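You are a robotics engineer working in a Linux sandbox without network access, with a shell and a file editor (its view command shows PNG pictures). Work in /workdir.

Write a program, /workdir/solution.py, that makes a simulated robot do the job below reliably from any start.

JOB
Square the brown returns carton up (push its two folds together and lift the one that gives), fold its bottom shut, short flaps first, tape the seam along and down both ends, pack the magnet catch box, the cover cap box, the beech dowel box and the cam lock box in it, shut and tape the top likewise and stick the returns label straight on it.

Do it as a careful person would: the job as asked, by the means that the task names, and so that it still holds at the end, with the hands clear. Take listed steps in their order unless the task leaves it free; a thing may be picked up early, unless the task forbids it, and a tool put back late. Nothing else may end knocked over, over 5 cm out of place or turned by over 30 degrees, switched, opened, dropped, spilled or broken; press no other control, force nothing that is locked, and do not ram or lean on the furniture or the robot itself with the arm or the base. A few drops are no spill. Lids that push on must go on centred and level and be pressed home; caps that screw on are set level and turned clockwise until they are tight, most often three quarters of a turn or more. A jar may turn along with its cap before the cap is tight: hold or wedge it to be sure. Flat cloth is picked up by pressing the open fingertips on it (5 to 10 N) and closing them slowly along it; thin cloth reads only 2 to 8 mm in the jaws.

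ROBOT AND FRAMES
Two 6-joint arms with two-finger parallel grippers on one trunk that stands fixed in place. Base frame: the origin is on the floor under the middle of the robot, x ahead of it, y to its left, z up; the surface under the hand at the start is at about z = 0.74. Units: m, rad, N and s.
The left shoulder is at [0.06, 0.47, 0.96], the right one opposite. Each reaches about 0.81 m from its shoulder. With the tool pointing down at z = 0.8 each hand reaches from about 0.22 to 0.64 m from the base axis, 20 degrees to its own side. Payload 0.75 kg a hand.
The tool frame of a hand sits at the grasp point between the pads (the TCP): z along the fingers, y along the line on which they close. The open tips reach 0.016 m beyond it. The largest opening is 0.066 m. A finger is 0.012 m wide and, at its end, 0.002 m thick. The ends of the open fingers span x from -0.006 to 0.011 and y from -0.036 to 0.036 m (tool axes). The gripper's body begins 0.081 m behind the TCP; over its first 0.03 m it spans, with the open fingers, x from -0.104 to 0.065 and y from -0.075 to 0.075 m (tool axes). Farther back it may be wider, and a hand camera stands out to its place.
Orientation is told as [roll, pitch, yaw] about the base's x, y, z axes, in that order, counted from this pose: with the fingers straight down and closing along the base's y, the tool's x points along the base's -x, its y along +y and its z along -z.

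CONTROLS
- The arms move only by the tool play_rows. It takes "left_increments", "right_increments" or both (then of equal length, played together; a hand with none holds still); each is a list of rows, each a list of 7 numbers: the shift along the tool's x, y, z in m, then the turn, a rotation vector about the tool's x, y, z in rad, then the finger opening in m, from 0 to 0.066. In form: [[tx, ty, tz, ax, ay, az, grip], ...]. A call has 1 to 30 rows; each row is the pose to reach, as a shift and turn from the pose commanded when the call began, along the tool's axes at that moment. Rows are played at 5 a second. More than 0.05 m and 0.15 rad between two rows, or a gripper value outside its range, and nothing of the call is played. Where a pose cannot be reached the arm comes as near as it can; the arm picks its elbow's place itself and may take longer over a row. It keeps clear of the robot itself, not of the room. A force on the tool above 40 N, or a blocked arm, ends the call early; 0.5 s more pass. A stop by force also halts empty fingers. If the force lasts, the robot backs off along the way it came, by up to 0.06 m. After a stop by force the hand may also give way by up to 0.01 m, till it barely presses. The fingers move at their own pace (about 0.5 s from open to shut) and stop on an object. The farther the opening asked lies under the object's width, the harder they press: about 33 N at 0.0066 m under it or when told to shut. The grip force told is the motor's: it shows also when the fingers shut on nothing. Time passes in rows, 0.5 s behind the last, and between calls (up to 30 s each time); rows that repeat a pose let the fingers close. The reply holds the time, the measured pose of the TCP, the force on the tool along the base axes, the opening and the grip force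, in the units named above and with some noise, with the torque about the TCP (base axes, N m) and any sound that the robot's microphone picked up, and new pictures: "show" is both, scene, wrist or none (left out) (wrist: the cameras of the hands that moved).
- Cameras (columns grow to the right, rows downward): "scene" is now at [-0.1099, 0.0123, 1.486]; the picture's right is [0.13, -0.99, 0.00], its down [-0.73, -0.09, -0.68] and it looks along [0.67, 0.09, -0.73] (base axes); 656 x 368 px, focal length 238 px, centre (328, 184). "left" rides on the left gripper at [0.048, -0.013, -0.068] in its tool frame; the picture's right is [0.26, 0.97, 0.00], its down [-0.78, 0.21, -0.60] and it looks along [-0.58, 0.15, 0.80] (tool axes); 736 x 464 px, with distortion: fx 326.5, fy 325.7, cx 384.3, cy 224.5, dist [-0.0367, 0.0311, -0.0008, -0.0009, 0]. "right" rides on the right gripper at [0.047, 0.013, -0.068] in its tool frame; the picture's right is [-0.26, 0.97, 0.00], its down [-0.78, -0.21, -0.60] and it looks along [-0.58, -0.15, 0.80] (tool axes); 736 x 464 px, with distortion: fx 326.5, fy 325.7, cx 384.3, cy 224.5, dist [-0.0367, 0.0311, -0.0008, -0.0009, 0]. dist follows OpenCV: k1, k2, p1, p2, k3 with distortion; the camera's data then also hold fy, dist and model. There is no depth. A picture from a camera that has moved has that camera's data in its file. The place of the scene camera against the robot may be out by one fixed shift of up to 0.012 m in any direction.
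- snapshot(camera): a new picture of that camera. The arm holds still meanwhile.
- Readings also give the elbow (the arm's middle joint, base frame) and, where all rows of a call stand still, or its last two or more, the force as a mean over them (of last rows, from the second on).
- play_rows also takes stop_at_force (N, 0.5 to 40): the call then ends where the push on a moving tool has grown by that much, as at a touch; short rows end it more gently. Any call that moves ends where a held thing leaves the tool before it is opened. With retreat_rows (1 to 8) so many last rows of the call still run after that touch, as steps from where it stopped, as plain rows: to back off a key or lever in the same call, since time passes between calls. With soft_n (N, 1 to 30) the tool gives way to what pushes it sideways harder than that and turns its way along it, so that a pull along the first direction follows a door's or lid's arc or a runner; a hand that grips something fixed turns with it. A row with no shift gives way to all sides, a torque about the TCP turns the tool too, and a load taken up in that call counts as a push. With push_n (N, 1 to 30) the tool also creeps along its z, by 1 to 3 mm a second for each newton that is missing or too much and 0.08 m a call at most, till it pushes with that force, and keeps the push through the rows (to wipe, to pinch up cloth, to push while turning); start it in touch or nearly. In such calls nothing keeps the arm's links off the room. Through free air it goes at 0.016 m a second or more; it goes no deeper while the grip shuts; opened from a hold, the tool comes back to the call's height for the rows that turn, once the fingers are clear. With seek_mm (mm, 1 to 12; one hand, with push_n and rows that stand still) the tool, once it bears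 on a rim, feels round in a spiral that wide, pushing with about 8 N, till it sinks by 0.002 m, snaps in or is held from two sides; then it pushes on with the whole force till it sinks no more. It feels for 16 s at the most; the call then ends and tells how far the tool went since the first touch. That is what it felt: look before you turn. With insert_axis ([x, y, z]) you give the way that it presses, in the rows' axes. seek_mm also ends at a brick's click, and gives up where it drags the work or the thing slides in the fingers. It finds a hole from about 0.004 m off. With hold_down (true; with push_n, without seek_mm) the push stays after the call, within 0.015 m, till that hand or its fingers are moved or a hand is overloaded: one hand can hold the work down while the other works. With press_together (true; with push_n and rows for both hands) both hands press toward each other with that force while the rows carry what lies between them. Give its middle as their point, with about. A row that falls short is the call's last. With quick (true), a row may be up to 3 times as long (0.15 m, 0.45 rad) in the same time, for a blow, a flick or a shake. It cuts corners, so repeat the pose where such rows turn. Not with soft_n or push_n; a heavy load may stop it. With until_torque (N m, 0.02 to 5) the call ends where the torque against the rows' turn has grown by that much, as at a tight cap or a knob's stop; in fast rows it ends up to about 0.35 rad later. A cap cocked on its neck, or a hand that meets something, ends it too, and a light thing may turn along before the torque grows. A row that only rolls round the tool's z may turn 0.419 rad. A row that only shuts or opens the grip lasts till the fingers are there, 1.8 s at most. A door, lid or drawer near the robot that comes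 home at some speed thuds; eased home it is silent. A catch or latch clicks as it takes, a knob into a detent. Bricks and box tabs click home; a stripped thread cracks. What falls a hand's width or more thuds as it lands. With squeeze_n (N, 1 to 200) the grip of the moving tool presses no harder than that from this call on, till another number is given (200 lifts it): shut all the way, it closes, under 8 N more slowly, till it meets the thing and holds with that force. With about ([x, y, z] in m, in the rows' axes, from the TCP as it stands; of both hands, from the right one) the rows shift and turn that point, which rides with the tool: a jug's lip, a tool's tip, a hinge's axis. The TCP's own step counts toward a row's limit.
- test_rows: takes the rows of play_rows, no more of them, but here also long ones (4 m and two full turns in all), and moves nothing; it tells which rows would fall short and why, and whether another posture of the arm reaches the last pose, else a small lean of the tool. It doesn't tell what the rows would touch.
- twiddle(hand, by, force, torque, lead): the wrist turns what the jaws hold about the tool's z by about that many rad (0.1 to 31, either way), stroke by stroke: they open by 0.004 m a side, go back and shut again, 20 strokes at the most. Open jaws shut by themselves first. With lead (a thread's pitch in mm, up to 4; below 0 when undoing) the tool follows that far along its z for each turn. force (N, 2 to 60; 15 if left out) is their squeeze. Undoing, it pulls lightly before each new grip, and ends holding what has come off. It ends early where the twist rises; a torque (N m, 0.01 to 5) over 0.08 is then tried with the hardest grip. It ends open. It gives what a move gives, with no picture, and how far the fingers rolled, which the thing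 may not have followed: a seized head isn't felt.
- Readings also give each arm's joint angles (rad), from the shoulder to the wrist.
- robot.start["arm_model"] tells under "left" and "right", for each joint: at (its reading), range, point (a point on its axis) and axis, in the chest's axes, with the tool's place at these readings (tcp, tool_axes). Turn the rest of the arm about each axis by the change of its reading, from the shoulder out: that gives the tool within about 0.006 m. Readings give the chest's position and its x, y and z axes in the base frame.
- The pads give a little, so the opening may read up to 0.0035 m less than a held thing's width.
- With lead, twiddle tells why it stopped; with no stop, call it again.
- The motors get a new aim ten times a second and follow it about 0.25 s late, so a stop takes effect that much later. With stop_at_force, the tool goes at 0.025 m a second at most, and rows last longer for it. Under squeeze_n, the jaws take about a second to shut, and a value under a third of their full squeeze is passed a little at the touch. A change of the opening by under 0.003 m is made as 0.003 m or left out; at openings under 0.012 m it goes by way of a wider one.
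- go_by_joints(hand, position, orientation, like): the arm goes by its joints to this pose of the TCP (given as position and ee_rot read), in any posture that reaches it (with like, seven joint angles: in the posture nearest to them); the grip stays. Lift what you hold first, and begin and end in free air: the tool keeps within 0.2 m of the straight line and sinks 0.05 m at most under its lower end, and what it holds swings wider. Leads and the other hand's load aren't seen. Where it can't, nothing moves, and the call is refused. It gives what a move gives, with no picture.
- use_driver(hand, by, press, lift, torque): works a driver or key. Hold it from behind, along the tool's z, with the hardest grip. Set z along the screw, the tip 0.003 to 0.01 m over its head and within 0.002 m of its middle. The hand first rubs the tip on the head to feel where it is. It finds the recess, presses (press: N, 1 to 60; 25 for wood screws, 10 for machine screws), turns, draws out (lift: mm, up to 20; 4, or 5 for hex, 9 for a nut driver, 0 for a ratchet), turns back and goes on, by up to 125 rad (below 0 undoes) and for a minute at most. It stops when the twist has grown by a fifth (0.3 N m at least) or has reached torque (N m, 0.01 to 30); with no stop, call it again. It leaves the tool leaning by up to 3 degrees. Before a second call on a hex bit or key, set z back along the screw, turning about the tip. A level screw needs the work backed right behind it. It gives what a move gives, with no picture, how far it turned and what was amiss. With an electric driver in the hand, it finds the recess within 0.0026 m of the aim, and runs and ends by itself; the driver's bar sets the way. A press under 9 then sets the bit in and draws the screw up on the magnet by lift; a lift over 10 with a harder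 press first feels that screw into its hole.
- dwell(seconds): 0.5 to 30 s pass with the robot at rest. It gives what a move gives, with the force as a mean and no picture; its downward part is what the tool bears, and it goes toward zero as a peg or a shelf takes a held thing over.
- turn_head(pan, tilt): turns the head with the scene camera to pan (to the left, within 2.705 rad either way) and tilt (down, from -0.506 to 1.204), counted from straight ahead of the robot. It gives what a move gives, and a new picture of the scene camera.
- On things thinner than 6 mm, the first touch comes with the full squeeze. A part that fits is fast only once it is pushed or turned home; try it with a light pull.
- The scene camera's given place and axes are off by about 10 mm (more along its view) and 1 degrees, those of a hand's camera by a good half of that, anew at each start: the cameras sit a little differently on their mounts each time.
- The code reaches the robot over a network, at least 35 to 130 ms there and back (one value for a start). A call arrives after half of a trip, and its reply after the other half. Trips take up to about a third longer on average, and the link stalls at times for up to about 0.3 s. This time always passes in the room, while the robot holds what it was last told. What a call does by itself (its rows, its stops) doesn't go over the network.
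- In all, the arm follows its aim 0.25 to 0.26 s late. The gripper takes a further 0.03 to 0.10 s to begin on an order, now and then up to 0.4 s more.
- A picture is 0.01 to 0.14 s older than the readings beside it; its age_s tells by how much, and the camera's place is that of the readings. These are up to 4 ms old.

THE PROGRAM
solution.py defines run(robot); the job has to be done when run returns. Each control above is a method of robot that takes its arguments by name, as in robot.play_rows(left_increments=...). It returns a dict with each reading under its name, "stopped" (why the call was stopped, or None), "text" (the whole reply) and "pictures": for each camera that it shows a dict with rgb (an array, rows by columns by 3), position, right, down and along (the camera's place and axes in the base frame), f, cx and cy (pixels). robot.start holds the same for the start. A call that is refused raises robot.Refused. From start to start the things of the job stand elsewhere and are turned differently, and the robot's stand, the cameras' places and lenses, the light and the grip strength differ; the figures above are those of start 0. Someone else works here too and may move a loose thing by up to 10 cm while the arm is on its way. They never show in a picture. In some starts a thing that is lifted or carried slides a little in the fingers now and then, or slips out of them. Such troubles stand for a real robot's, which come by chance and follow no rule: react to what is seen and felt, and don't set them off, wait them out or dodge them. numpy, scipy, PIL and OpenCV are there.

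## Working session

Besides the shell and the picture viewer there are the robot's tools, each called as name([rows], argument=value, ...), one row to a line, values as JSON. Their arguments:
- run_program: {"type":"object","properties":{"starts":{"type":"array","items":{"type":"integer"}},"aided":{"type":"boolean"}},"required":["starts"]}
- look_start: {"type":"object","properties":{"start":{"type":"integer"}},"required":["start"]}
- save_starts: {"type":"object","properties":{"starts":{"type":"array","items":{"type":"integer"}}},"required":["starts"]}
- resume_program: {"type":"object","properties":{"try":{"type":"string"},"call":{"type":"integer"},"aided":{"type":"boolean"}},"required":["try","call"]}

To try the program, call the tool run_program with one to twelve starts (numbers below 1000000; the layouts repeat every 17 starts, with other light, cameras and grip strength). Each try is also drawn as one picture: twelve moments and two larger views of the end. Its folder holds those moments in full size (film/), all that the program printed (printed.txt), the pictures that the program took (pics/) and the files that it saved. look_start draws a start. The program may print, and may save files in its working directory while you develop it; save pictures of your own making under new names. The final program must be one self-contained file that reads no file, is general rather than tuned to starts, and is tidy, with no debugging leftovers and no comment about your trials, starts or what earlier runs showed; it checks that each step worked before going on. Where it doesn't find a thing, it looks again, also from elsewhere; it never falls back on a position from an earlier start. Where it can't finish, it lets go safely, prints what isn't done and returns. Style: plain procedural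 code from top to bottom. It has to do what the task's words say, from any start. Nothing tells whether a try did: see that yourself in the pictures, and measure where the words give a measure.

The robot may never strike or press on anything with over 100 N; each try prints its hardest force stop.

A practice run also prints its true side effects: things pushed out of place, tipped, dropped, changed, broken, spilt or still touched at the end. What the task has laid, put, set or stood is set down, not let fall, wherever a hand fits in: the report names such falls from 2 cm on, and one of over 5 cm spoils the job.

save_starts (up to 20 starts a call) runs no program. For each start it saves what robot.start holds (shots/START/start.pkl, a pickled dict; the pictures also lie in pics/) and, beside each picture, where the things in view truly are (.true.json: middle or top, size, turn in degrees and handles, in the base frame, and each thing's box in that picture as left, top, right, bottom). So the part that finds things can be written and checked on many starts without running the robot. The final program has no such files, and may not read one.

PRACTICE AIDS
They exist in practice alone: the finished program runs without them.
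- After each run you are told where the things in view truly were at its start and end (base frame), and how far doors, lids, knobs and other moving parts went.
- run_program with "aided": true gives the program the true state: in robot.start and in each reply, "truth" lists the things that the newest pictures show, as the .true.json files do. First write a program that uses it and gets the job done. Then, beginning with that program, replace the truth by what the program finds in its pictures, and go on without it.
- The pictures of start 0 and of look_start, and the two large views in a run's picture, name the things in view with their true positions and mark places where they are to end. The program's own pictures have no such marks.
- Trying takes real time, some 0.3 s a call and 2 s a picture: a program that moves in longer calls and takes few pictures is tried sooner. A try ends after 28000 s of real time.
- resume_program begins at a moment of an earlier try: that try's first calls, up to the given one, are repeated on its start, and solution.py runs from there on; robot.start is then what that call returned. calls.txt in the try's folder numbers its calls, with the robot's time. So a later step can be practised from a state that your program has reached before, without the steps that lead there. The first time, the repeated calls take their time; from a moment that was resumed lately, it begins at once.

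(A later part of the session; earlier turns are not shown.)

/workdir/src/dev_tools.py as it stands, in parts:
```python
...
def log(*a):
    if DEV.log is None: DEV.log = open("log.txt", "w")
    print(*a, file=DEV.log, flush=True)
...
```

```bash
cd /workdir && dev/sm 083 && wc -l src/*.py
```

```text
## 083_start102: end call 1002 t=1905 real 2889
 square_up: TROUBLE the left arm finds no way to move the board
 tape_shut2: TROUBLE the tape is cut too early
 tape_shut2: TROUBLE the tape is cut too early
 tape_shut2: TROUBLE the tape is cut too early
## 083_start103: put_board_back call 864 t=1554 real 2218
 square_up: TROUBLE the board does not move as it should
 put_board_back: TROUBLE stopped in row 3 (left hand): the force on the tool passed its limit at 44 N
 put_board_back: TROUBLE stopped in row 3 (left hand): the force on the tool passed its limit at 42 N
 put_board_back: TROUBLE stopped in row 3 (left hand): the force on the tool passed its limit at 46 N
 put_board_back: TROUBLE stopped in row 3 (left hand): the force on the tool passed its limit at 45 N
 put_board_back:FAILED <run_path>.Trouble: stopped in row 3 (left hand): the force on the tool passed its limit at 45 N
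## 083_start104: tape_shut call 223 t=418 real 497
 tape_shut: TROUBLE the tape is cut too early
 tape_shut: TROUBLE the tape is cut too early
 tape_shut: TROUBLE the tape is cut too early
 tape_shut: TROUBLE the tape is not cut
 tape_shut:FAILED <run_path>.Trouble: the tape is not cut ['line 2758, in dev_run', 'line 2646, in persist', 'line 2573, in tape_shut', 'line 1908, in tape_seam', 'line 1
## 083_start105: tape_shut2 call 895 t=1676 real 2367
 make_room: TROUBLE the board does not move as it should
 fold_shut: TROUBLE a pose is out of reach
 fold_shut: TROUBLE the carton is not to be seen as it should stand
 tape_shut: TROUBLE the tape is cut too early
 tape_shut: TROUBLE the tape is not cut
 tape_shut2: TROUBLE the tape does not stick to the carton
 tape_shut2: TROUBLE the tape gun is stuck
 tape_shut2:FAILED <run_path>.Trouble: the right arm did not get to [ 0.267 -0.422 1.083] ['line 1720, in put_gun_back', 'line 859, in swing', 'line 2758, in dev_run', 'l
## 083_start107: tape_shut call 241 t=429 real 500
 tape_shut: TROUBLE the tape is cut too early
 tape_shut: TROUBLE the tape is cut too early
 tape_shut: TROUBLE the tape is cut too early
 tape_shut: TROUBLE the tape is cut too early
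 tape_shut:FAILED <run_path>.Trouble: the tape is cut too early ['line 2646, in persist', 'line 2573, in tape_shut', 'line 1902, in tape_seam', 'line 1847, in tape_onto_t
## 083_start109: end call 809 t=1540 real 2224
 tape_shut2: TROUBLE the tape is cut too early
## 083_start110: turn_upside_down call 176 t=278 real 330
 turn_upside_down: TROUBLE there is no room to slide the carton
 turn_upside_down: TROUBLE there is no room to slide the carton
 turn_upside_down: TROUBLE there is no room to slide the carton
 turn_upside_down: TROUBLE there is no room to slide the carton
 turn_upside_down:FAILED <run_path>.Trouble: there is no room to slide the carton ['line 2758, in dev_run', 'line 2646, in persist', 'line 2553, in turn_upside_down', 'li
## 083_start112: fold_shut call 178 t=306 real 375
 square_up: TROUBLE the left arm finds no way to move the board
 fold_shut: TROUBLE the carton is not to be seen as it should stand
 fold_shut: TROUBLE the carton is not to be seen as it should stand
 fold_shut: TROUBLE the carton is not to be seen as it should stand
 fold_shut: TROUBLE the carton is not to be seen as it should stand
 fold_shut:FAILED <run_path>.Trouble: the carton is not to be seen as it should stand ['line 2646, in persist', 'line 2564, in fold_shut', 'line 1551, in fold_short_flaps
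## 083_start113: end call 860 t=1637 real 2394
 square_up: TROUBLE stopped in row 8 (left hand): the force on the tool passed its limit at 43 N
 tape_shut2: TROUBLE the tape is cut too early
## 083_start115: tape_shut call 307 t=526 real 634
 tape_shut: TROUBLE the tape is cut too early
 tape_shut: TROUBLE the tape is cut too early
 tape_shut: TROUBLE the tape is cut too early
 tape_shut: TROUBLE the tape is cut too early
 tape_shut:FAILED <run_path>.Trouble: the tape is cut too early ['line 2646, in persist', 'line 2573, in tape_shut', 'line 1902, in tape_seam', 'line 1847, in tape_onto_t
## 083_start116: end call 743 t=1389 real 1936
## 083_start117: fold_shut2 call 507 t=1004 real 1380
 square_up: TROUBLE the left arm finds no way to move the board
 fold_shut2: TROUBLE the carton has been moved
 fold_shut2: TROUBLE stopped in row 20 (right hand): the force on the tool passed its limit at 42 N
 fold_shut2: TROUBLE something holds the right arm back
 fold_shut2: TROUBLE the left arm finds no free way
 fold_shut2:FAILED <run_path>.Trouble: the left arm finds no free way ['line 2485, in make_ready', 'line 1449, in slide_carton', 'line 1427, in carry', 'line 1204, in tak
   408 src/a_core.py
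   267 src/b_see.py
   216 src/c_room.py
   178 src/d_find.py
   124 src/dev_tools.py
   383 src/e_fold.py
   113 src/f_flaps.py
   347 src/g_tape.py
   313 src/h_pack.py
   175 src/i_label.py
   267 src/j_job.py
  2791 total
```

```bash
cd /workdir && cat src/g_tape.py
```

```text
# ---------------------------------------------------------------- taping

# The gun's frame lies amid its roller, with x along the handle toward the nose and y toward the blade and the roll.
ROLLER = 0.012
GUN_PARTS = [((-0.165, -0.012, -0.029), (0.012, 0.118, 0.029)), ((-0.298, 0.022, -0.029), (-0.165, 0.049, 0.02))]
GUN_MASS, GUN_MIDDLE, GUN_HANDLE = 0.24, vec(-0.1, 0.05, 0), vec(-0.182, 0.0354, 0)
GUN_ROLL = vec(-0.1074, 0.0624, 0)
GUN_BODIES = cylinder(GUN_ROLL, 0.054, 0.027), rounded_box((-0.298, 0.024, -0.019), (-0.165, 0.0468, 0.019), 0.008)
GUN_GRIP = fingers(GUN_HANDLE - 0.008 * Z, 0, -3, 180)
GUN_NOSE = skin((-0.06, -0.012, -0.029), (0.012, 0.04, 0.029), 0.02)
ON_END, ON_TOP, TAPE_START, TAPE_STOP = END + ROLLER, TOP + ROLLER, -0.048, -0.056

# The roller's place along and above the seam, and how far the nose is swung forward from straight down.
GUN_WAY = [(-0.145, 0.04, 10), (-0.14, TAPE_START, 15), (-ON_END, TAPE_START, 15), (-ON_END, 0, 10), (-0.11, 0.02, 18),
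           (-0.045, ON_TOP, 12), (0, ON_TOP, -10), (0.07, ON_TOP, -10), (0.095, ON_TOP, -42), (0.13, ON_TOP, -57),
           (ON_END, TAPE_STOP, -57), (ON_END, TAPE_STOP, -30), (0.143, -0.035, -28), (0.143, 0.04, -15)]


def spot_gun(view, centre, half):
    """Likely poses of the gun, to a centimetre, by its red hub and handle and its orange roll."""
    red, green, blue = np.moveaxis(np.log(cv2.GaussianBlur(view.rgb, (0, 0), 0.7) + 12), -1, 0)
    scarlet, orange = (red - green > 0.4) & (green - blue < 0.25), (red - blue > 0.6) & (green - blue > 0.25)
    parts = [(scarlet, lambda u, v: np.hypot(u, v) < 0.028), (orange, lambda u, v: abs(np.hypot(u, v) - 0.046) < 0.006),
             (scarlet, lambda u, v: within((0.055, 0.009))(u + 0.125, v + 0.027))]
    found = spot(view, parts, centre, half, TABLE + 0.052, 0.004, range(-180, 180, 4), 2)
    log("    gun spot", [round(float(f[0]), 2) for f in found])  #D
    return [raised(roll, -0.023) @ pose(-GUN_ROLL) for score, roll in found if score > 0.68]


def fit_gun(view, gun, sizes, reach):
    """Fits the outlines of the gun's roll and handle. Gives the share that fits, and the gun's pose."""
    image, handle = warmth(view), gun @ pose(GUN_HANDLE)
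    for search in (reach, reach / 3):
        segments = [each for body in GUN_BODIES for each in silhouette(view, handle, body - GUN_HANDLE)]
        handle, share = fit_rigid(view, image, handle, segments, sizes, search, 15)
    log("    gun", fmt(twist_of(inverse(gun @ pose(GUN_HANDLE)) @ handle), 1000), "%.2f" % share)  #D
    return share, handle @ pose(-GUN_HANDLE)


def sight_gun(view, gun, least=0.55):
    """The pose of the gun as it lies on the table, or None."""
    share, gun = fit_gun(view, gun, (0.01, 0.01, 0.002, 0.003, 0.003, 0.08), 0.01)
    return gun if share > least else None


def gun_at(x, z, nose, top=None, hold=None):
    """The tool's pose with the roller at a place over the seam, and the gun's nose swung forward from straight down."""
    top, hold = (rim(), JOB.hold) if top is None else (top, hold)
    return top @ pose((x, 0, z), np.column_stack([-Z, -X, Y])) @ spin(Z, -nose) @ hold


def plan_taping(top, hold=GUN_GRIP):
    way, gun = [gun_at(*each, top, hold) for each in GUN_WAY], inverse(hold)
    score, posture = merit(RIGHT, way, obstacles("carton", "gun"), load=(GUN_MASS, put(gun, GUN_MIDDLE)))
    rooms = [distance(np.concatenate([put(T @ gun, part) for T in way[:3] + way[-4:]]), things("carton", "gun"))
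             for part in (GUN_BODIES[0], GUN_NOSE)]
    return min(score, rooms[0] / 0.01, (rooms[1] - 0.004) / 0.02), posture


def plan_end_hold(top):
    """The left hand's open fingers on both long flaps, at the end where the tape stops."""
    return best_plan(LEFT, [[top @ fingers((0.085, 0, z), 180, 6, roll) for z in (0.075, 0.004)]
                            for roll in (180, 170, 190, 162, 198)], obstacles("carton"))


def plan_side_hold(top):
    """The left hand's fingers on the far long flap, out of the gun's way."""
    return best_plan(LEFT, [[top @ fingers((0.05, -0.057, z), heading, 27, 180) for z in (0.045, 0.005)]
                            for heading in (110, 100, 120)], obstacles("carton"))


def hold_down(plan_for, force):
    LEFT.grip = OPEN
    for _ in range(3):
        score, plan, posture = plan_for(rim())
        if score <= 0:
            raise Trouble("the left arm finds no way to hold the carton down")
        swing(LEFT, plan[0], posture)
        if see_carton() < 0.006:
            break
    move(LEFT, plan[1], speed=0.04)
    move(LEFT, *[plan[1]] * 3, push=-force * Z)


def let_up():
    move(LEFT, *[LEFT.goal] * 2, push=0 * Z)
    move(LEFT, raised(LEFT.goal, 0.04), speed=0.05)


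def plan_gun_grip(gun):
    """The way down to the handle. The wrist cannot roll quite half round, which a slight cant makes up for."""
    grips = [gun @ pose(GUN_HANDLE) @ spin(X, cant) @ spin(Z, twist) @ pose(-GUN_HANDLE) @ GUN_GRIP
             for twist in (0, 2, -2, 4, -4, 8, -8) for cant in (0, 2, -2, 3.5, -3.5)]
    for grip in grips:
        room, posture = best_posture(RIGHT, [raised(grip, z) for z in (0.06, 0.03, 0)])
        if room > 0.04:
            return grip, posture
    raise Trouble("the right arm finds no way to the tape gun's handle")


def carry_gun(hold):
    """Notes the tool's pose in the frame of the gun that it holds."""
    JOB.hold, gun = hold, inverse(hold)
    RIGHT.holds, RIGHT.point, RIGHT.load = "gun", gun[:3, 3], (GUN_MASS, put(gun, GUN_MIDDLE))
    RIGHT.held = put(gun, np.concatenate([corners(low, high, 3) for low, high in GUN_PARTS]))


def note_gun(gun):
    JOB.gun, JOB.blocks["gun"] = gun, [block(gun, low, high) for low, high in GUN_PARTS]


def find_gun():
    note_gun(find(RIGHT, "tape gun", spot_gun, sight_gun, GUN_MIDDLE - 0.04 * X, JOB.gun))


def see_gun_in_hand(pivots=(0, 7, -7, 14, 21, 28)):
    """Finds how the gun has settled between the fingers. It may slide, pivot, or pry them apart, but hardly twists."""
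    view = look(RIGHT)
    tool = view.camera @ inverse(eye_in_tool(RIGHT))
    if not 0.017 < RIGHT.width < 0.028:
        raise Lost("the tape gun is not between the fingers")
    found, handle = [], tool @ inverse(JOB.hold) @ pose(GUN_HANDLE)
    for pivot, pry in [(pivot, pry) for pivot in pivots for pry in (0, 7, -7)]:
        guess = handle @ spin(Y, pivot) @ spin(Z, pry) @ pose(-GUN_HANDLE)
        found.append(fit_gun(view, guess, (0.004, 0.0006, 0.002, 0.0004, 0.06, 0.04), 0.007))
        if found[0][0] > 0.48:
            break
    share, gun = max(found, key=lambda each: each[0] + 0.04 * (each is found[0]))
    log("   in hand %.2f" % share, len(found), fmt(twist_of(inverse(tool @ inverse(GUN_GRIP) @ pose(GUN_HANDLE)) @ gun @ pose(GUN_HANDLE)), 1000, 0), "w%.1f" % (1000 * RIGHT.width))  #D
    if share > 0.3:
        JOB.gun_width = RIGHT.width
        carry_gun(inverse(gun) @ tool)


def lift_gun():
    grip, posture = plan_gun_grip(JOB.gun)
    RIGHT.grip, hold = 0.05, inverse(JOB.gun) @ grip
    swing(RIGHT, raised(grip, 0.06), posture)
    JOB.gun = close_in(RIGHT, JOB.gun, hold, lambda view, gun: sight_gun(view, gun, 0.45), [raised(hold, 0.06)])
    set_grip(RIGHT, 0.0, squeeze_n=200)
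    del JOB.blocks["gun"]
    JOB.gun_width = RIGHT.width
    carry_gun(GUN_GRIP)
    move(RIGHT, raised(RIGHT.goal, 0.02), speed=0.03)
    move(RIGHT, raised(RIGHT.goal, 0.04), speed=0.08)
    see_gun_in_hand()


def put_gun_back():
    """Lays the gun down where it was taken from."""
    grip, posture = plan_gun_grip(JOB.gun)
    grip = grip @ inverse(GUN_GRIP) @ JOB.hold
    swing(RIGHT, raised(grip, 0.06), posture_near(RIGHT, raised(grip, 0.06), posture))
    move(RIGHT, raised(grip, 0.03), grip, speed=0.04)
    empty_hand(RIGHT)
    move(RIGHT, grip)
    set_grip(RIGHT, 0.05)
    move(RIGHT, raised(grip, 0.07))
    note_gun(JOB.gun)
    park(RIGHT)


def bring_gun():
    """Brings the gun to the first end of the seam. Where it slips, or turns far in the fingers, it is taken anew."""
    def held_well():
        turned = math.degrees(np.linalg.norm(twist_of(inverse(GUN_GRIP) @ JOB.hold)[3:]))
        log("   taping %.2f turned %.0f" % (plan_taping(rim(), JOB.hold)[0], turned))  #D
        return turned < 8 + 4 * attempt and plan_taping(rim(), JOB.hold)[0] > 0

    for attempt in range(6):
        try:
            lift_gun()
            if held_well():
                swing(RIGHT, gun_at(*GUN_WAY[0]), plan_taping(rim(), JOB.hold)[1])
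                see_gun_in_hand()
                if held_well():
                    return move(RIGHT, gun_at(*GUN_WAY[0]), gun_at(*GUN_WAY[1]), speed=0.06)
            put_gun_back()
        except Lost as why:
            log("   LOST", why)  #D
            empty_hand(RIGHT)
            find_gun()
    raise Trouble("the tape gun cannot be brought to the seam")


def heard(sound):
    """Whether the sound has been heard since the last time of asking."""
    was, JOB.heard = sound in JOB.heard, JOB.heard.replace(sound, "")
    return was


def wrist_torque():
    """The torque with which the right wrist's last joint is held back. It tells how hard the roller presses."""
    return STIFFNESS[5] * (postures_as_read(RIGHT, RIGHT.sent) - RIGHT.q)[5]


def roll_to(x, z, nose, press, ahead, slack):
    """Rolls on to a place, pressing on the carton, and pulling the harder the more the roller trails.

    Gives how far off that place the roller ends.
    """
    tape, top = JOB.tape, rim()
    goal = vec(x, 0, z) + tape.offset
    for _ in range(5):
        push = top[:3, :3] @ (press + tape.pull * ahead + tape.aside * Y)
        try:
            move(RIGHT, gun_at(goal[0], goal[2], nose), push=push, speed=0.04)
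        except Trouble as why:
            tape.stops += 1
            if tape.stops > 2 or isinstance(why, Lost):
                raise
        off = put(inverse(top) @ RIGHT.pose, RIGHT.point) - goal
        log("  R", fmt((goal - tape.offset)[::2], 1000, 0), "o", fmt(tape.offset[::2], 1000, 0), "off", fmt(off, 1000, 0), "p%.1f a%.1f" % (tape.pull, tape.aside), "w%.1f" % (RIGHT.width * 1000), "T%.2f" % wrist_torque(), JOB.heard.count("rip"))  #D
        if tape.anchored and heard("snap"):
            raise Trouble("the tape is cut too early")
        tape.pull = np.clip(tape.pull - 300 * (off @ ahead), -2, 8)
        tape.aside = np.clip(tape.aside - 250 * off[1], -5, 5)
        if off @ ahead > -slack:
            return off
    raise Trouble("the tape gun is stuck")


def tape_runs():
    """Whether the tape has been heard to come off the roll, and not to part since."""
    return "rip" in JOB.heard.rpartition("snap")[2]


def anchor_tape():
    """Presses the tape's end on the first end wall, and rolls up until the tape is heard to come off the roll.

    The gun gives between the fingers, so the hand goes on, farther at each try, until the wrist feels the press.
    """
    tape = JOB.tape
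    for force, torque, farthest in ((4.5, 0.5, 0.01), (5.5, 0.56, 0.02), (6.5, 0.64, 0.03), (6.5, 0.7, 0.03)):
        tape.pull, tape.offset = 0.0, np.zeros(3)
        roll_to(-ON_END - 0.005, TAPE_START, 15, 0 * X, -Z, 0.004)
        JOB.heard = ""
        for tape.offset[0] in np.arange(0, farthest + 0.001, 0.005):
            tape.pull = 0.0
            roll_to(-ON_END, TAPE_START, 15, force * X, Z, 1.0)
            if tape_runs() or wrist_torque() > torque:
                break
        tape.pull = 1.0
        roll_to(-ON_END, -0.036, 14, force * X, Z, 0.008)
        JOB.heard = "rip" * tape_runs()
        tape.offset[0] *= 0.85
        roll_to(-ON_END, -0.018, 14, force * X, Z, 0.008)
        if tape_runs() and "snap" not in JOB.heard:
            tape.anchored = True
            return
        tape.offset[0] = 0.0
        roll_to(-ON_END - 0.005, -0.018, 15, 0 * X, Z, 1.0)
        mind_gun_seat()
    raise Trouble("the tape does not stick to the carton")


def mind_gun_seat():
    """Looks at the gun anew where pressing has turned it, which shows in the fingers' opening."""
    peek("seat", RIGHT)  #D
    if abs(RIGHT.width - JOB.gun_width) > 0.0005:
        see_gun_in_hand(pivots=[0])
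        JOB.tape.offset = np.zeros(3)


def roll_along_top(x, nose, force):
    """Rolls on along the top, and learns its height on the way."""
    JOB.tape.offset[2] += 0.7 * roll_to(x, ON_TOP, nose, -force * Z, X, 0.008)[2]


def tape_onto_top():
    tape = JOB.tape
    tape.offset[0] = min(tape.offset[0], 0.008)
    roll_to(-ON_END, -0.002, 10, 4 * X, Z, 0.003)
    roll_to(0.002 - ON_END, 0.010, 15, 3.5 * X, Z, 0.003)
    roll_to(0.008 - ON_END, ON_TOP + 0.006, 18, 2.5 * X, Z, 0.002)
    tape.pull, tape.offset = 2.0, tape.offset / 2
    roll_to(-0.097, ON_TOP + 0.008, 15, 0 * Z, X, 0.005)
    mind_gun_seat()
    for x in (-0.092, -0.07, -0.045):
        roll_along_top(x, 12, 5)


def tape_along_and_down():
    """The roller goes round the second edge without pressing, which would tip the carton."""
    tape = JOB.tape
    tape.pull, tape.offset = 0.5, np.zeros(3)
    roll_along_top(-0.04, -10, 3)
    mind_gun_seat()
    for x in (-0.02, 0.01, 0.04, 0.07):
        roll_along_top(x, -10, 6)
        if x > 0 and see_carton() > 0.025:
            raise Trouble("the tape gun drags the carton along")
    mind_gun_seat()
    for x, nose, force in ((0.092, -20, 5), (0.098, -42, 4), (0.105, -48, 3)):
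        roll_to(x, ON_TOP, nose, -force * Z, X, 0.008)
    tape.offset = np.zeros(3)
    roll_to(0.117, ON_TOP + 0.002, -55, 0 * Z, X, 0.004)
    roll_to(ON_END + 0.009, ON_TOP, -57, 0 * Z, X, 0.004)
    tape.pull = 0.3
    roll_to(ON_END + 0.009, 0.0, -57, 0 * Z, -Z, 0.004)
    roll_to(ON_END + 0.007, -0.012, -57, 0 * Z, -Z, 0.004)
    for z in (-0.014, -0.028, -0.042, TAPE_STOP):
        tape.offset[0] += 0.7 * roll_to(ON_END, z, -57, -3.2 * X, -Z, 0.006)[0]


def cut_tape():
    """Swings the blade into the tape, rocks it and draws it sideways if need be, and takes the gun away."""
    x = ON_END + JOB.tape.offset[0]
    roller = rim() @ shift(x, 0, TAPE_STOP)
    strokes = [(nose, np.eye(4)) for nose in (-50, -44, -38, -32, -26)]
    strokes += [(-26, spin(Z, turn)) for turn in (6, -6)] + [(-26, shift(0, -0.01 * k, 0.006 * k)) for k in (1, 2, 3)]
    for nose, stroke in strokes:
        move(RIGHT, roller @ stroke @ inverse(roller) @ gun_at(x, TAPE_STOP, nose), speed=0.04)
        log("  cut", nose, fmt(twist_of(stroke)[[1, 5]], 1000, 0), "w%.1f" % (RIGHT.width * 1000), "T%.2f" % wrist_torque())  #D
        if heard("snap"):
            for stop in np.r_[np.linspace((ON_END + 0.02, TAPE_STOP, nose), GUN_WAY[-2], 3), np.linspace(*GUN_WAY[-2:], 4)[1:]]:
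                move(RIGHT, gun_at(*stop), push=0 * Z, speed=0.06)
            return
    raise Trouble("the tape is not cut")


def tape_seam():
    """Holds the long flaps shut, and runs the tape up one end, along the seam and down the other end."""
    JOB.tape, JOB.heard = SimpleNamespace(offset=np.zeros(3), pull=0.0, aside=0.0, stops=0, anchored=False), ""
    sprung = upper_flaps().copy()
    hold_down(plan_end_hold, 10)
    upper_flaps()[:] = 90
    try:
        see_carton()
        bring_gun()
        anchor_tape()
    except Trouble:
        upper_flaps()[:] = sprung
        raise
    tape_onto_top()
    let_up()
    move(LEFT, shift(0.04, 0.1, 0.05) @ LEFT.goal)
    hold_down(plan_side_hold, 14)
    tape_along_and_down()
    peek("b")  #D
    cut_tape()
    let_up()
    park(LEFT)
    put_gun_back()
    see_carton()
```

```bash
cd /workdir && cat dev/tp; cat dev/t2.py; dev/tp 083 107 1 60
```

```text
#!/bin/bash
# dev/tp RUN START N [lines]: taping log of the N-th tape_shut
n=tape_shut; [ $3 = 2 ] && n=tape_shut2
awk -v N=$n '/^== /{on=($2==N)} on' runs/$1_start$2/log.txt | grep -E "^  R|  cut|TROUBLE|in hand|taping|!!" | sed 's/!! None//; s/heard: //' | head -${4:-14} | cut -c1-90
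import re,sys
run=sys.argv[1]; which=sys.argv[2]
for s in sys.argv[3:]:
    on=False; out=[]; cur=''
    for l in open(f'runs/{run}_start{s}/log.txt'):
        if l.startswith('== '): on=l.split()[1]==which
        if not on: continue
        m=re.match(r'  R \[(\S+) (\S+)\] o \[(\S+) (\S+)\] off \[(\S+) (\S+) (\S+)\] \S+ \S+ w(\S+) T(\S+)',l)
        if m:
            x,z,ox,oz,fx,fy,fz,w,T=map(float,m.groups())
            if x<-115 and z<-10: cur+=' %d/%d%s'%(ox,round(T*100),'' if z==-48 else '^')
            elif not cur.endswith('…'): cur+='…'
        elif 'heard' in l and '!!' in l:
            t=l.split('heard:')[1]
            if not cur.endswith('…') or 'snap' in t: cur+=' '+''.join(w.strip()[0].upper() for w in t.split(','))
        elif 'TROUBLE' in l: out.append(cur+' ✗'); cur=''
    out.append(cur)
    for o in out[:3]:
        if o: print(s,o[:170])
   in hand 0.62 1 [4 -0 1 -0 47 0] w21.8
   taping 1.00 turned 3
   in hand 0.52 18 [4 -0 1 12 52 -5] w21.8
   taping 1.00 turned 3
  R [-126 -48] o [0 0] off [2 1 -3] p0.0 a0.0 w21.8 T-0.05 0
  R [-121 -48] o [0 0] off [9 1 -2] p0.0 a-0.1 w21.8 T0.31 0
  R [-121 -48] o [5 0] off [5 1 -1] p0.0 a-0.3 w21.8 T0.36 0
  R [-121 -48] o [10 0] off [4 2 -2] p0.0 a-0.5 w22.2 T0.36 0
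  R [-121 -36] o [10 0] off [7 -0 2] p1.0 a-0.9 w22.2 T0.50 0
  R [-121 -18] o [8 0] off [9 0 0] p0.5 a-0.9 w22.2 T0.33 0
  R [-126 -18] o [0 0] off [1 1 4] p0.5 a-1.0 w21.8 T-0.08 0
  R [-126 -48] o [0 0] off [-2 -1 6] p0.0 a-1.2 w21.8 T-0.11 0
  R [-126 -48] o [0 0] off [-3 2 -3] p1.8 a-0.9 w21.8 T-0.10 0
  R [-121 -48] o [0 0] off [11 2 0] p0.0 a-1.3 w21.8 T0.42 0
  R [-121 -48] o [5 0] off [9 2 2] p0.0 a-1.7 w22.2 T0.32 0
  R [-121 -48] o [10 0] off [10 1 3] p0.0 a-2.1 w22.6 T0.42 0
  R [-121 -48] o [15 0] off [10 -0 4] p0.0 a-2.2 w23.0 T0.43 0
  R [-121 -48] o [20 0] off [8 -0 4] p0.0 a-2.2 w23.4 T0.43 0
     rip
  R [-121 -36] o [20 0] off [11 -1 4] p1.0 a-2.2 w23.4 T0.57 1
  R [-121 -18] o [17 0] off [14 1 -1] p-0.2 a-1.9 w23.4 T0.41 1
  R [-121 -2] o [8 0] off [17 -1 2] p0.1 a-2.2 w23.0 T-0.01 1
  R [-119 10] o [8 0] off [13 -0 -0] p-0.4 a-2.0 w22.6 T0.22 1
  R [-113 20] o [8 0] off [8 -0 -1] p-0.3 a-2.0 w21.8 T0.09 1
  R [-97 22] o [4 0] off [7 -0 -0] p2.0 a-2.0 w21.8 T-0.09 1
     snap, rip
  R [-92 14] o [4 0] off [-2 -0 2] p-0.2 a-1.9 w21.8 T-0.40 2
   TROUBLE the tape is cut too early
     rip
   in hand 0.65 1 [5 0 2 -0 52 2] w21.8
   taping 0.94 turned 3
   in hand 0.55 18 [4 0 1 -15 62 0] w21.8
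   taping 0.92 turned 4
  R [-126 -48] o [0 0] off [1 0 -4] p0.0 a0.0 w21.8 T0.03 0
  R [-121 -48] o [0 0] off [8 1 -3] p0.0 a-0.1 w21.8 T0.39 0
  R [-121 -48] o [5 0] off [5 1 -2] p0.0 a-0.2 w21.8 T0.46 0
  R [-121 -48] o [10 0] off [5 1 -2] p0.0 a-0.5 w22.2 T0.47 0
  R [-121 -36] o [10 0] off [7 0 0] p1.0 a-0.7 w22.2 T0.48 0
  R [-121 -18] o [8 0] off [9 -0 -1] p0.9 a-0.8 w22.2 T0.57 0
  R [-126 -18] o [0 0] off [2 -1 7] p1.1 a-0.7 w21.8 T-0.10 0
  R [-126 -48] o [0 0] off [-0 0 4] p0.0 a-0.5 w21.8 T-0.08 0
     rip
  R [-121 -48] o [0 0] off [9 1 2] p0.0 a-0.5 w21.8 T0.50 1
  R [-121 -36] o [0 0] off [12 2 0] p1.0 a-0.9 w21.8 T0.57 1
  R [-121 -18] o [0 0] off [12 -1 3] p0.9 a-1.3 w21.8 T0.55 1
  R [-121 -2] o [0 0] off [12 1 -2] p-0.1 a-1.0 w21.8 T0.11 1
     snap, rip
  R [-119 10] o [0 0] off [15 0 2] p0.5 a-1.2 w21.8 T0.00 2
   TROUBLE the tape is cut too early
     rip
   in hand 0.63 1 [3 0 2 0 111 7] w21.8
   taping 0.83 turned 6
   in hand 0.56 18 [3 0 1 -8 110 -0] w21.8
   taping 0.81 turned 6
  R [-126 -48] o [0 0] off [1 1 -4] p0.0 a0.0 w21.8 T-0.06 0
  R [-121 -48] o [0 0] off [7 2 1] p0.0 a-0.3 w21.8 T0.31 0
     rip
  R [-121 -48] o [5 0] off [6 2 -0] p0.0 a-0.8 w21.8 T0.29 1
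  R [-121 -36] o [5 0] off [6 1 2] p1.0 a-1.1 w21.8 T0.45 1
  R [-121 -18] o [4 0] off [8 0 1] p0.5 a-1.3 w21.8 T0.40 1
```

```bash
cd /workdir && cat > dev/t3.py <<'E'
import re,sys
run=sys.argv[1]
for s in sys.argv[2:]:
  for which in ('tape_shut','tape_shut2'):
    on=False; out=[]; cur=''; pend=''
    try: L=open(f'runs/{run}_start{s}/log.txt')
    except: continue
    for l in L:
        if l.startswith('== '): on=l.split()[1]==which
        if not on: continue
        m=re.match(r'  R \[(\S+) (\S+)\] o \[(\S+) (\S+)\] off \[(\S+) (\S+) (\S+)\] \S+ \S+ w(\S+) T(\S+)',l)
        if m:
            x,z,ox,oz,fx,fy,fz,w,T=map(float,m.groups())
            if pend: cur+=' %s@(%d,%d|o%d f%d T%d w%.1f)'%(pend,x,z,ox,fx,round(T*100),w); pend=''
        elif l.startswith('  cut'):
            if pend: cur+=' %s@cut%s'%(pend,l.split()[1]); pend=''
        elif 'heard' in l and '!!' in l:
            t=l.split('heard:')[1]
            k=''.join(w.strip()[0].upper() for w in t.split(','))
            if k!='R' or 'R@' not in cur: pend+=k
        elif 'TROUBLE' in l: out.append(cur+' '+pend+' ✗'+l.split()[-1]); cur=''; pend=''
    out.append(cur)
    for o in out:
        if o: print(s,which[9:] or '1',o[:170])
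E
python3 dev/t3.py 083 102 103 104 105 107 109 113 115 116 117
```

```text
102 1  R@(-121,-36|o10 f5 T50 w21.8) S@cut-44
102 2  R@(-121,-48|o10 f3 T40 w21.8) SR@(121,-56|o-1 f-1 T-40 w21.6)  ✗early
102 2  S@(-126,-48|o0 f0 T-10 w21.6) R@(-121,-48|o5 f7 T36 w21.6) SR@(121,-56|o-4 f0 T-41 w21.8)  ✗early
102 2  S@(-126,-48|o0 f0 T-8 w21.6) R@(-121,-48|o10 f4 T37 w21.8) SR@(121,-56|o-3 f0 T-37 w21.8)  ✗early
102 2  S@(-126,-48|o0 f0 T-5 w21.6) R@(-121,-48|o5 f6 T37 w21.6) S@cut-38
103 1  R@(-121,-36|o10 f6 T53 w21.8) S@cut-44
103 2  R@(-121,-48|o5 f6 T36 w21.8) SR@(-121,-36|o5 f7 T41 w21.8) SR@cut-50
104 1  R@(-121,-18|o17 f12 T54 w23.4) SR@(-92,14|o4 f-2 T-50 w22.0)  ✗early
104 1  R@(-126,-48|o0 f1 T-2 w21.6) SR@(-92,14|o0 f-3 T-63 w22.0)  ✗early
104 1  R@(-126,-48|o0 f1 T-5 w21.6) SR@(-92,14|o4 f-2 T-44 w22.0)  ✗early
104 1  R@(-126,-48|o0 f0 T9 w21.6)  ✗cut
105 1  R@(-121,-36|o10 f6 T63 w22.4) SR@(-92,14|o4 f-1 T-62 w21.6)  ✗early
105 1  R@(-126,-48|o0 f0 T-9 w21.6)  ✗cut
105 1  S@(-126,-48|o0 f1 T-7 w21.6) R@(-121,-36|o10 f3 T55 w22.1) S@cut-44
105 2   ✗carton
105 2  R@(-121,-18|o26 f13 T63 w25.2)  ✗stuck
107 1  R@(-121,-36|o20 f11 T57 w23.4) SR@(-92,14|o4 f-2 T-40 w21.8)  ✗early
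107 1  R@(-126,-48|o0 f1 T3 w21.8) SR@(-119,10|o0 f15 T0 w21.8)  ✗early
107 1  R@(-126,-48|o0 f1 T-6 w21.8) SR@(-92,14|o2 f-4 T-39 w21.8)  ✗early
107 1  R@(-126,-48|o0 f1 T0 w21.8) SR@(-92,14|o4 f-3 T-42 w21.8)  ✗early
109 1  R@(-121,-36|o10 f5 T56 w21.8) S@cut-38
109 2  R@(-121,-48|o0 f8 T34 w21.6) SR@(-92,14|o0 f-1 T-37 w21.6)  ✗early
109 2  R@(-126,-48|o0 f1 T-3 w21.6) SR@cut-50
113 1  R@(-121,-36|o10 f7 T49 w22.0) S@cut-44
113 2  R@(-121,-48|o5 f5 T42 w21.7) SR@(-92,14|o2 f-3 T-48 w21.7)  ✗early
113 2  R@(-126,-48|o0 f1 T-8 w21.7) SR@(-121,-18|o4 f10 T41 w22.0) S@cut-44
115 1  R@(-121,-48|o0 f8 T30 w21.7) SR@(-92,14|o0 f-3 T-44 w21.7)  ✗early
115 1  R@(-126,-48|o0 f0 T-3 w21.7) SR@(-92,14|o2 f-2 T-57 w21.7)  ✗early
115 1  R@(-126,-48|o0 f1 T-4 w21.7) SR@(-92,14|o0 f-3 T-68 w21.7)  ✗early
115 1  R@(-126,-48|o0 f1 T1 w21.7) SR@(-92,14|o4 f-3 T-49 w21.7)  ✗early
116 1  R@(-121,-48|o5 f6 T32 w21.6) S@cut-44
116 2  R@(-121,-48|o0 f8 T38 w21.6) S@cut-44
117 1  R@(-121,-36|o10 f4 T56 w21.8) S@cut-38
```

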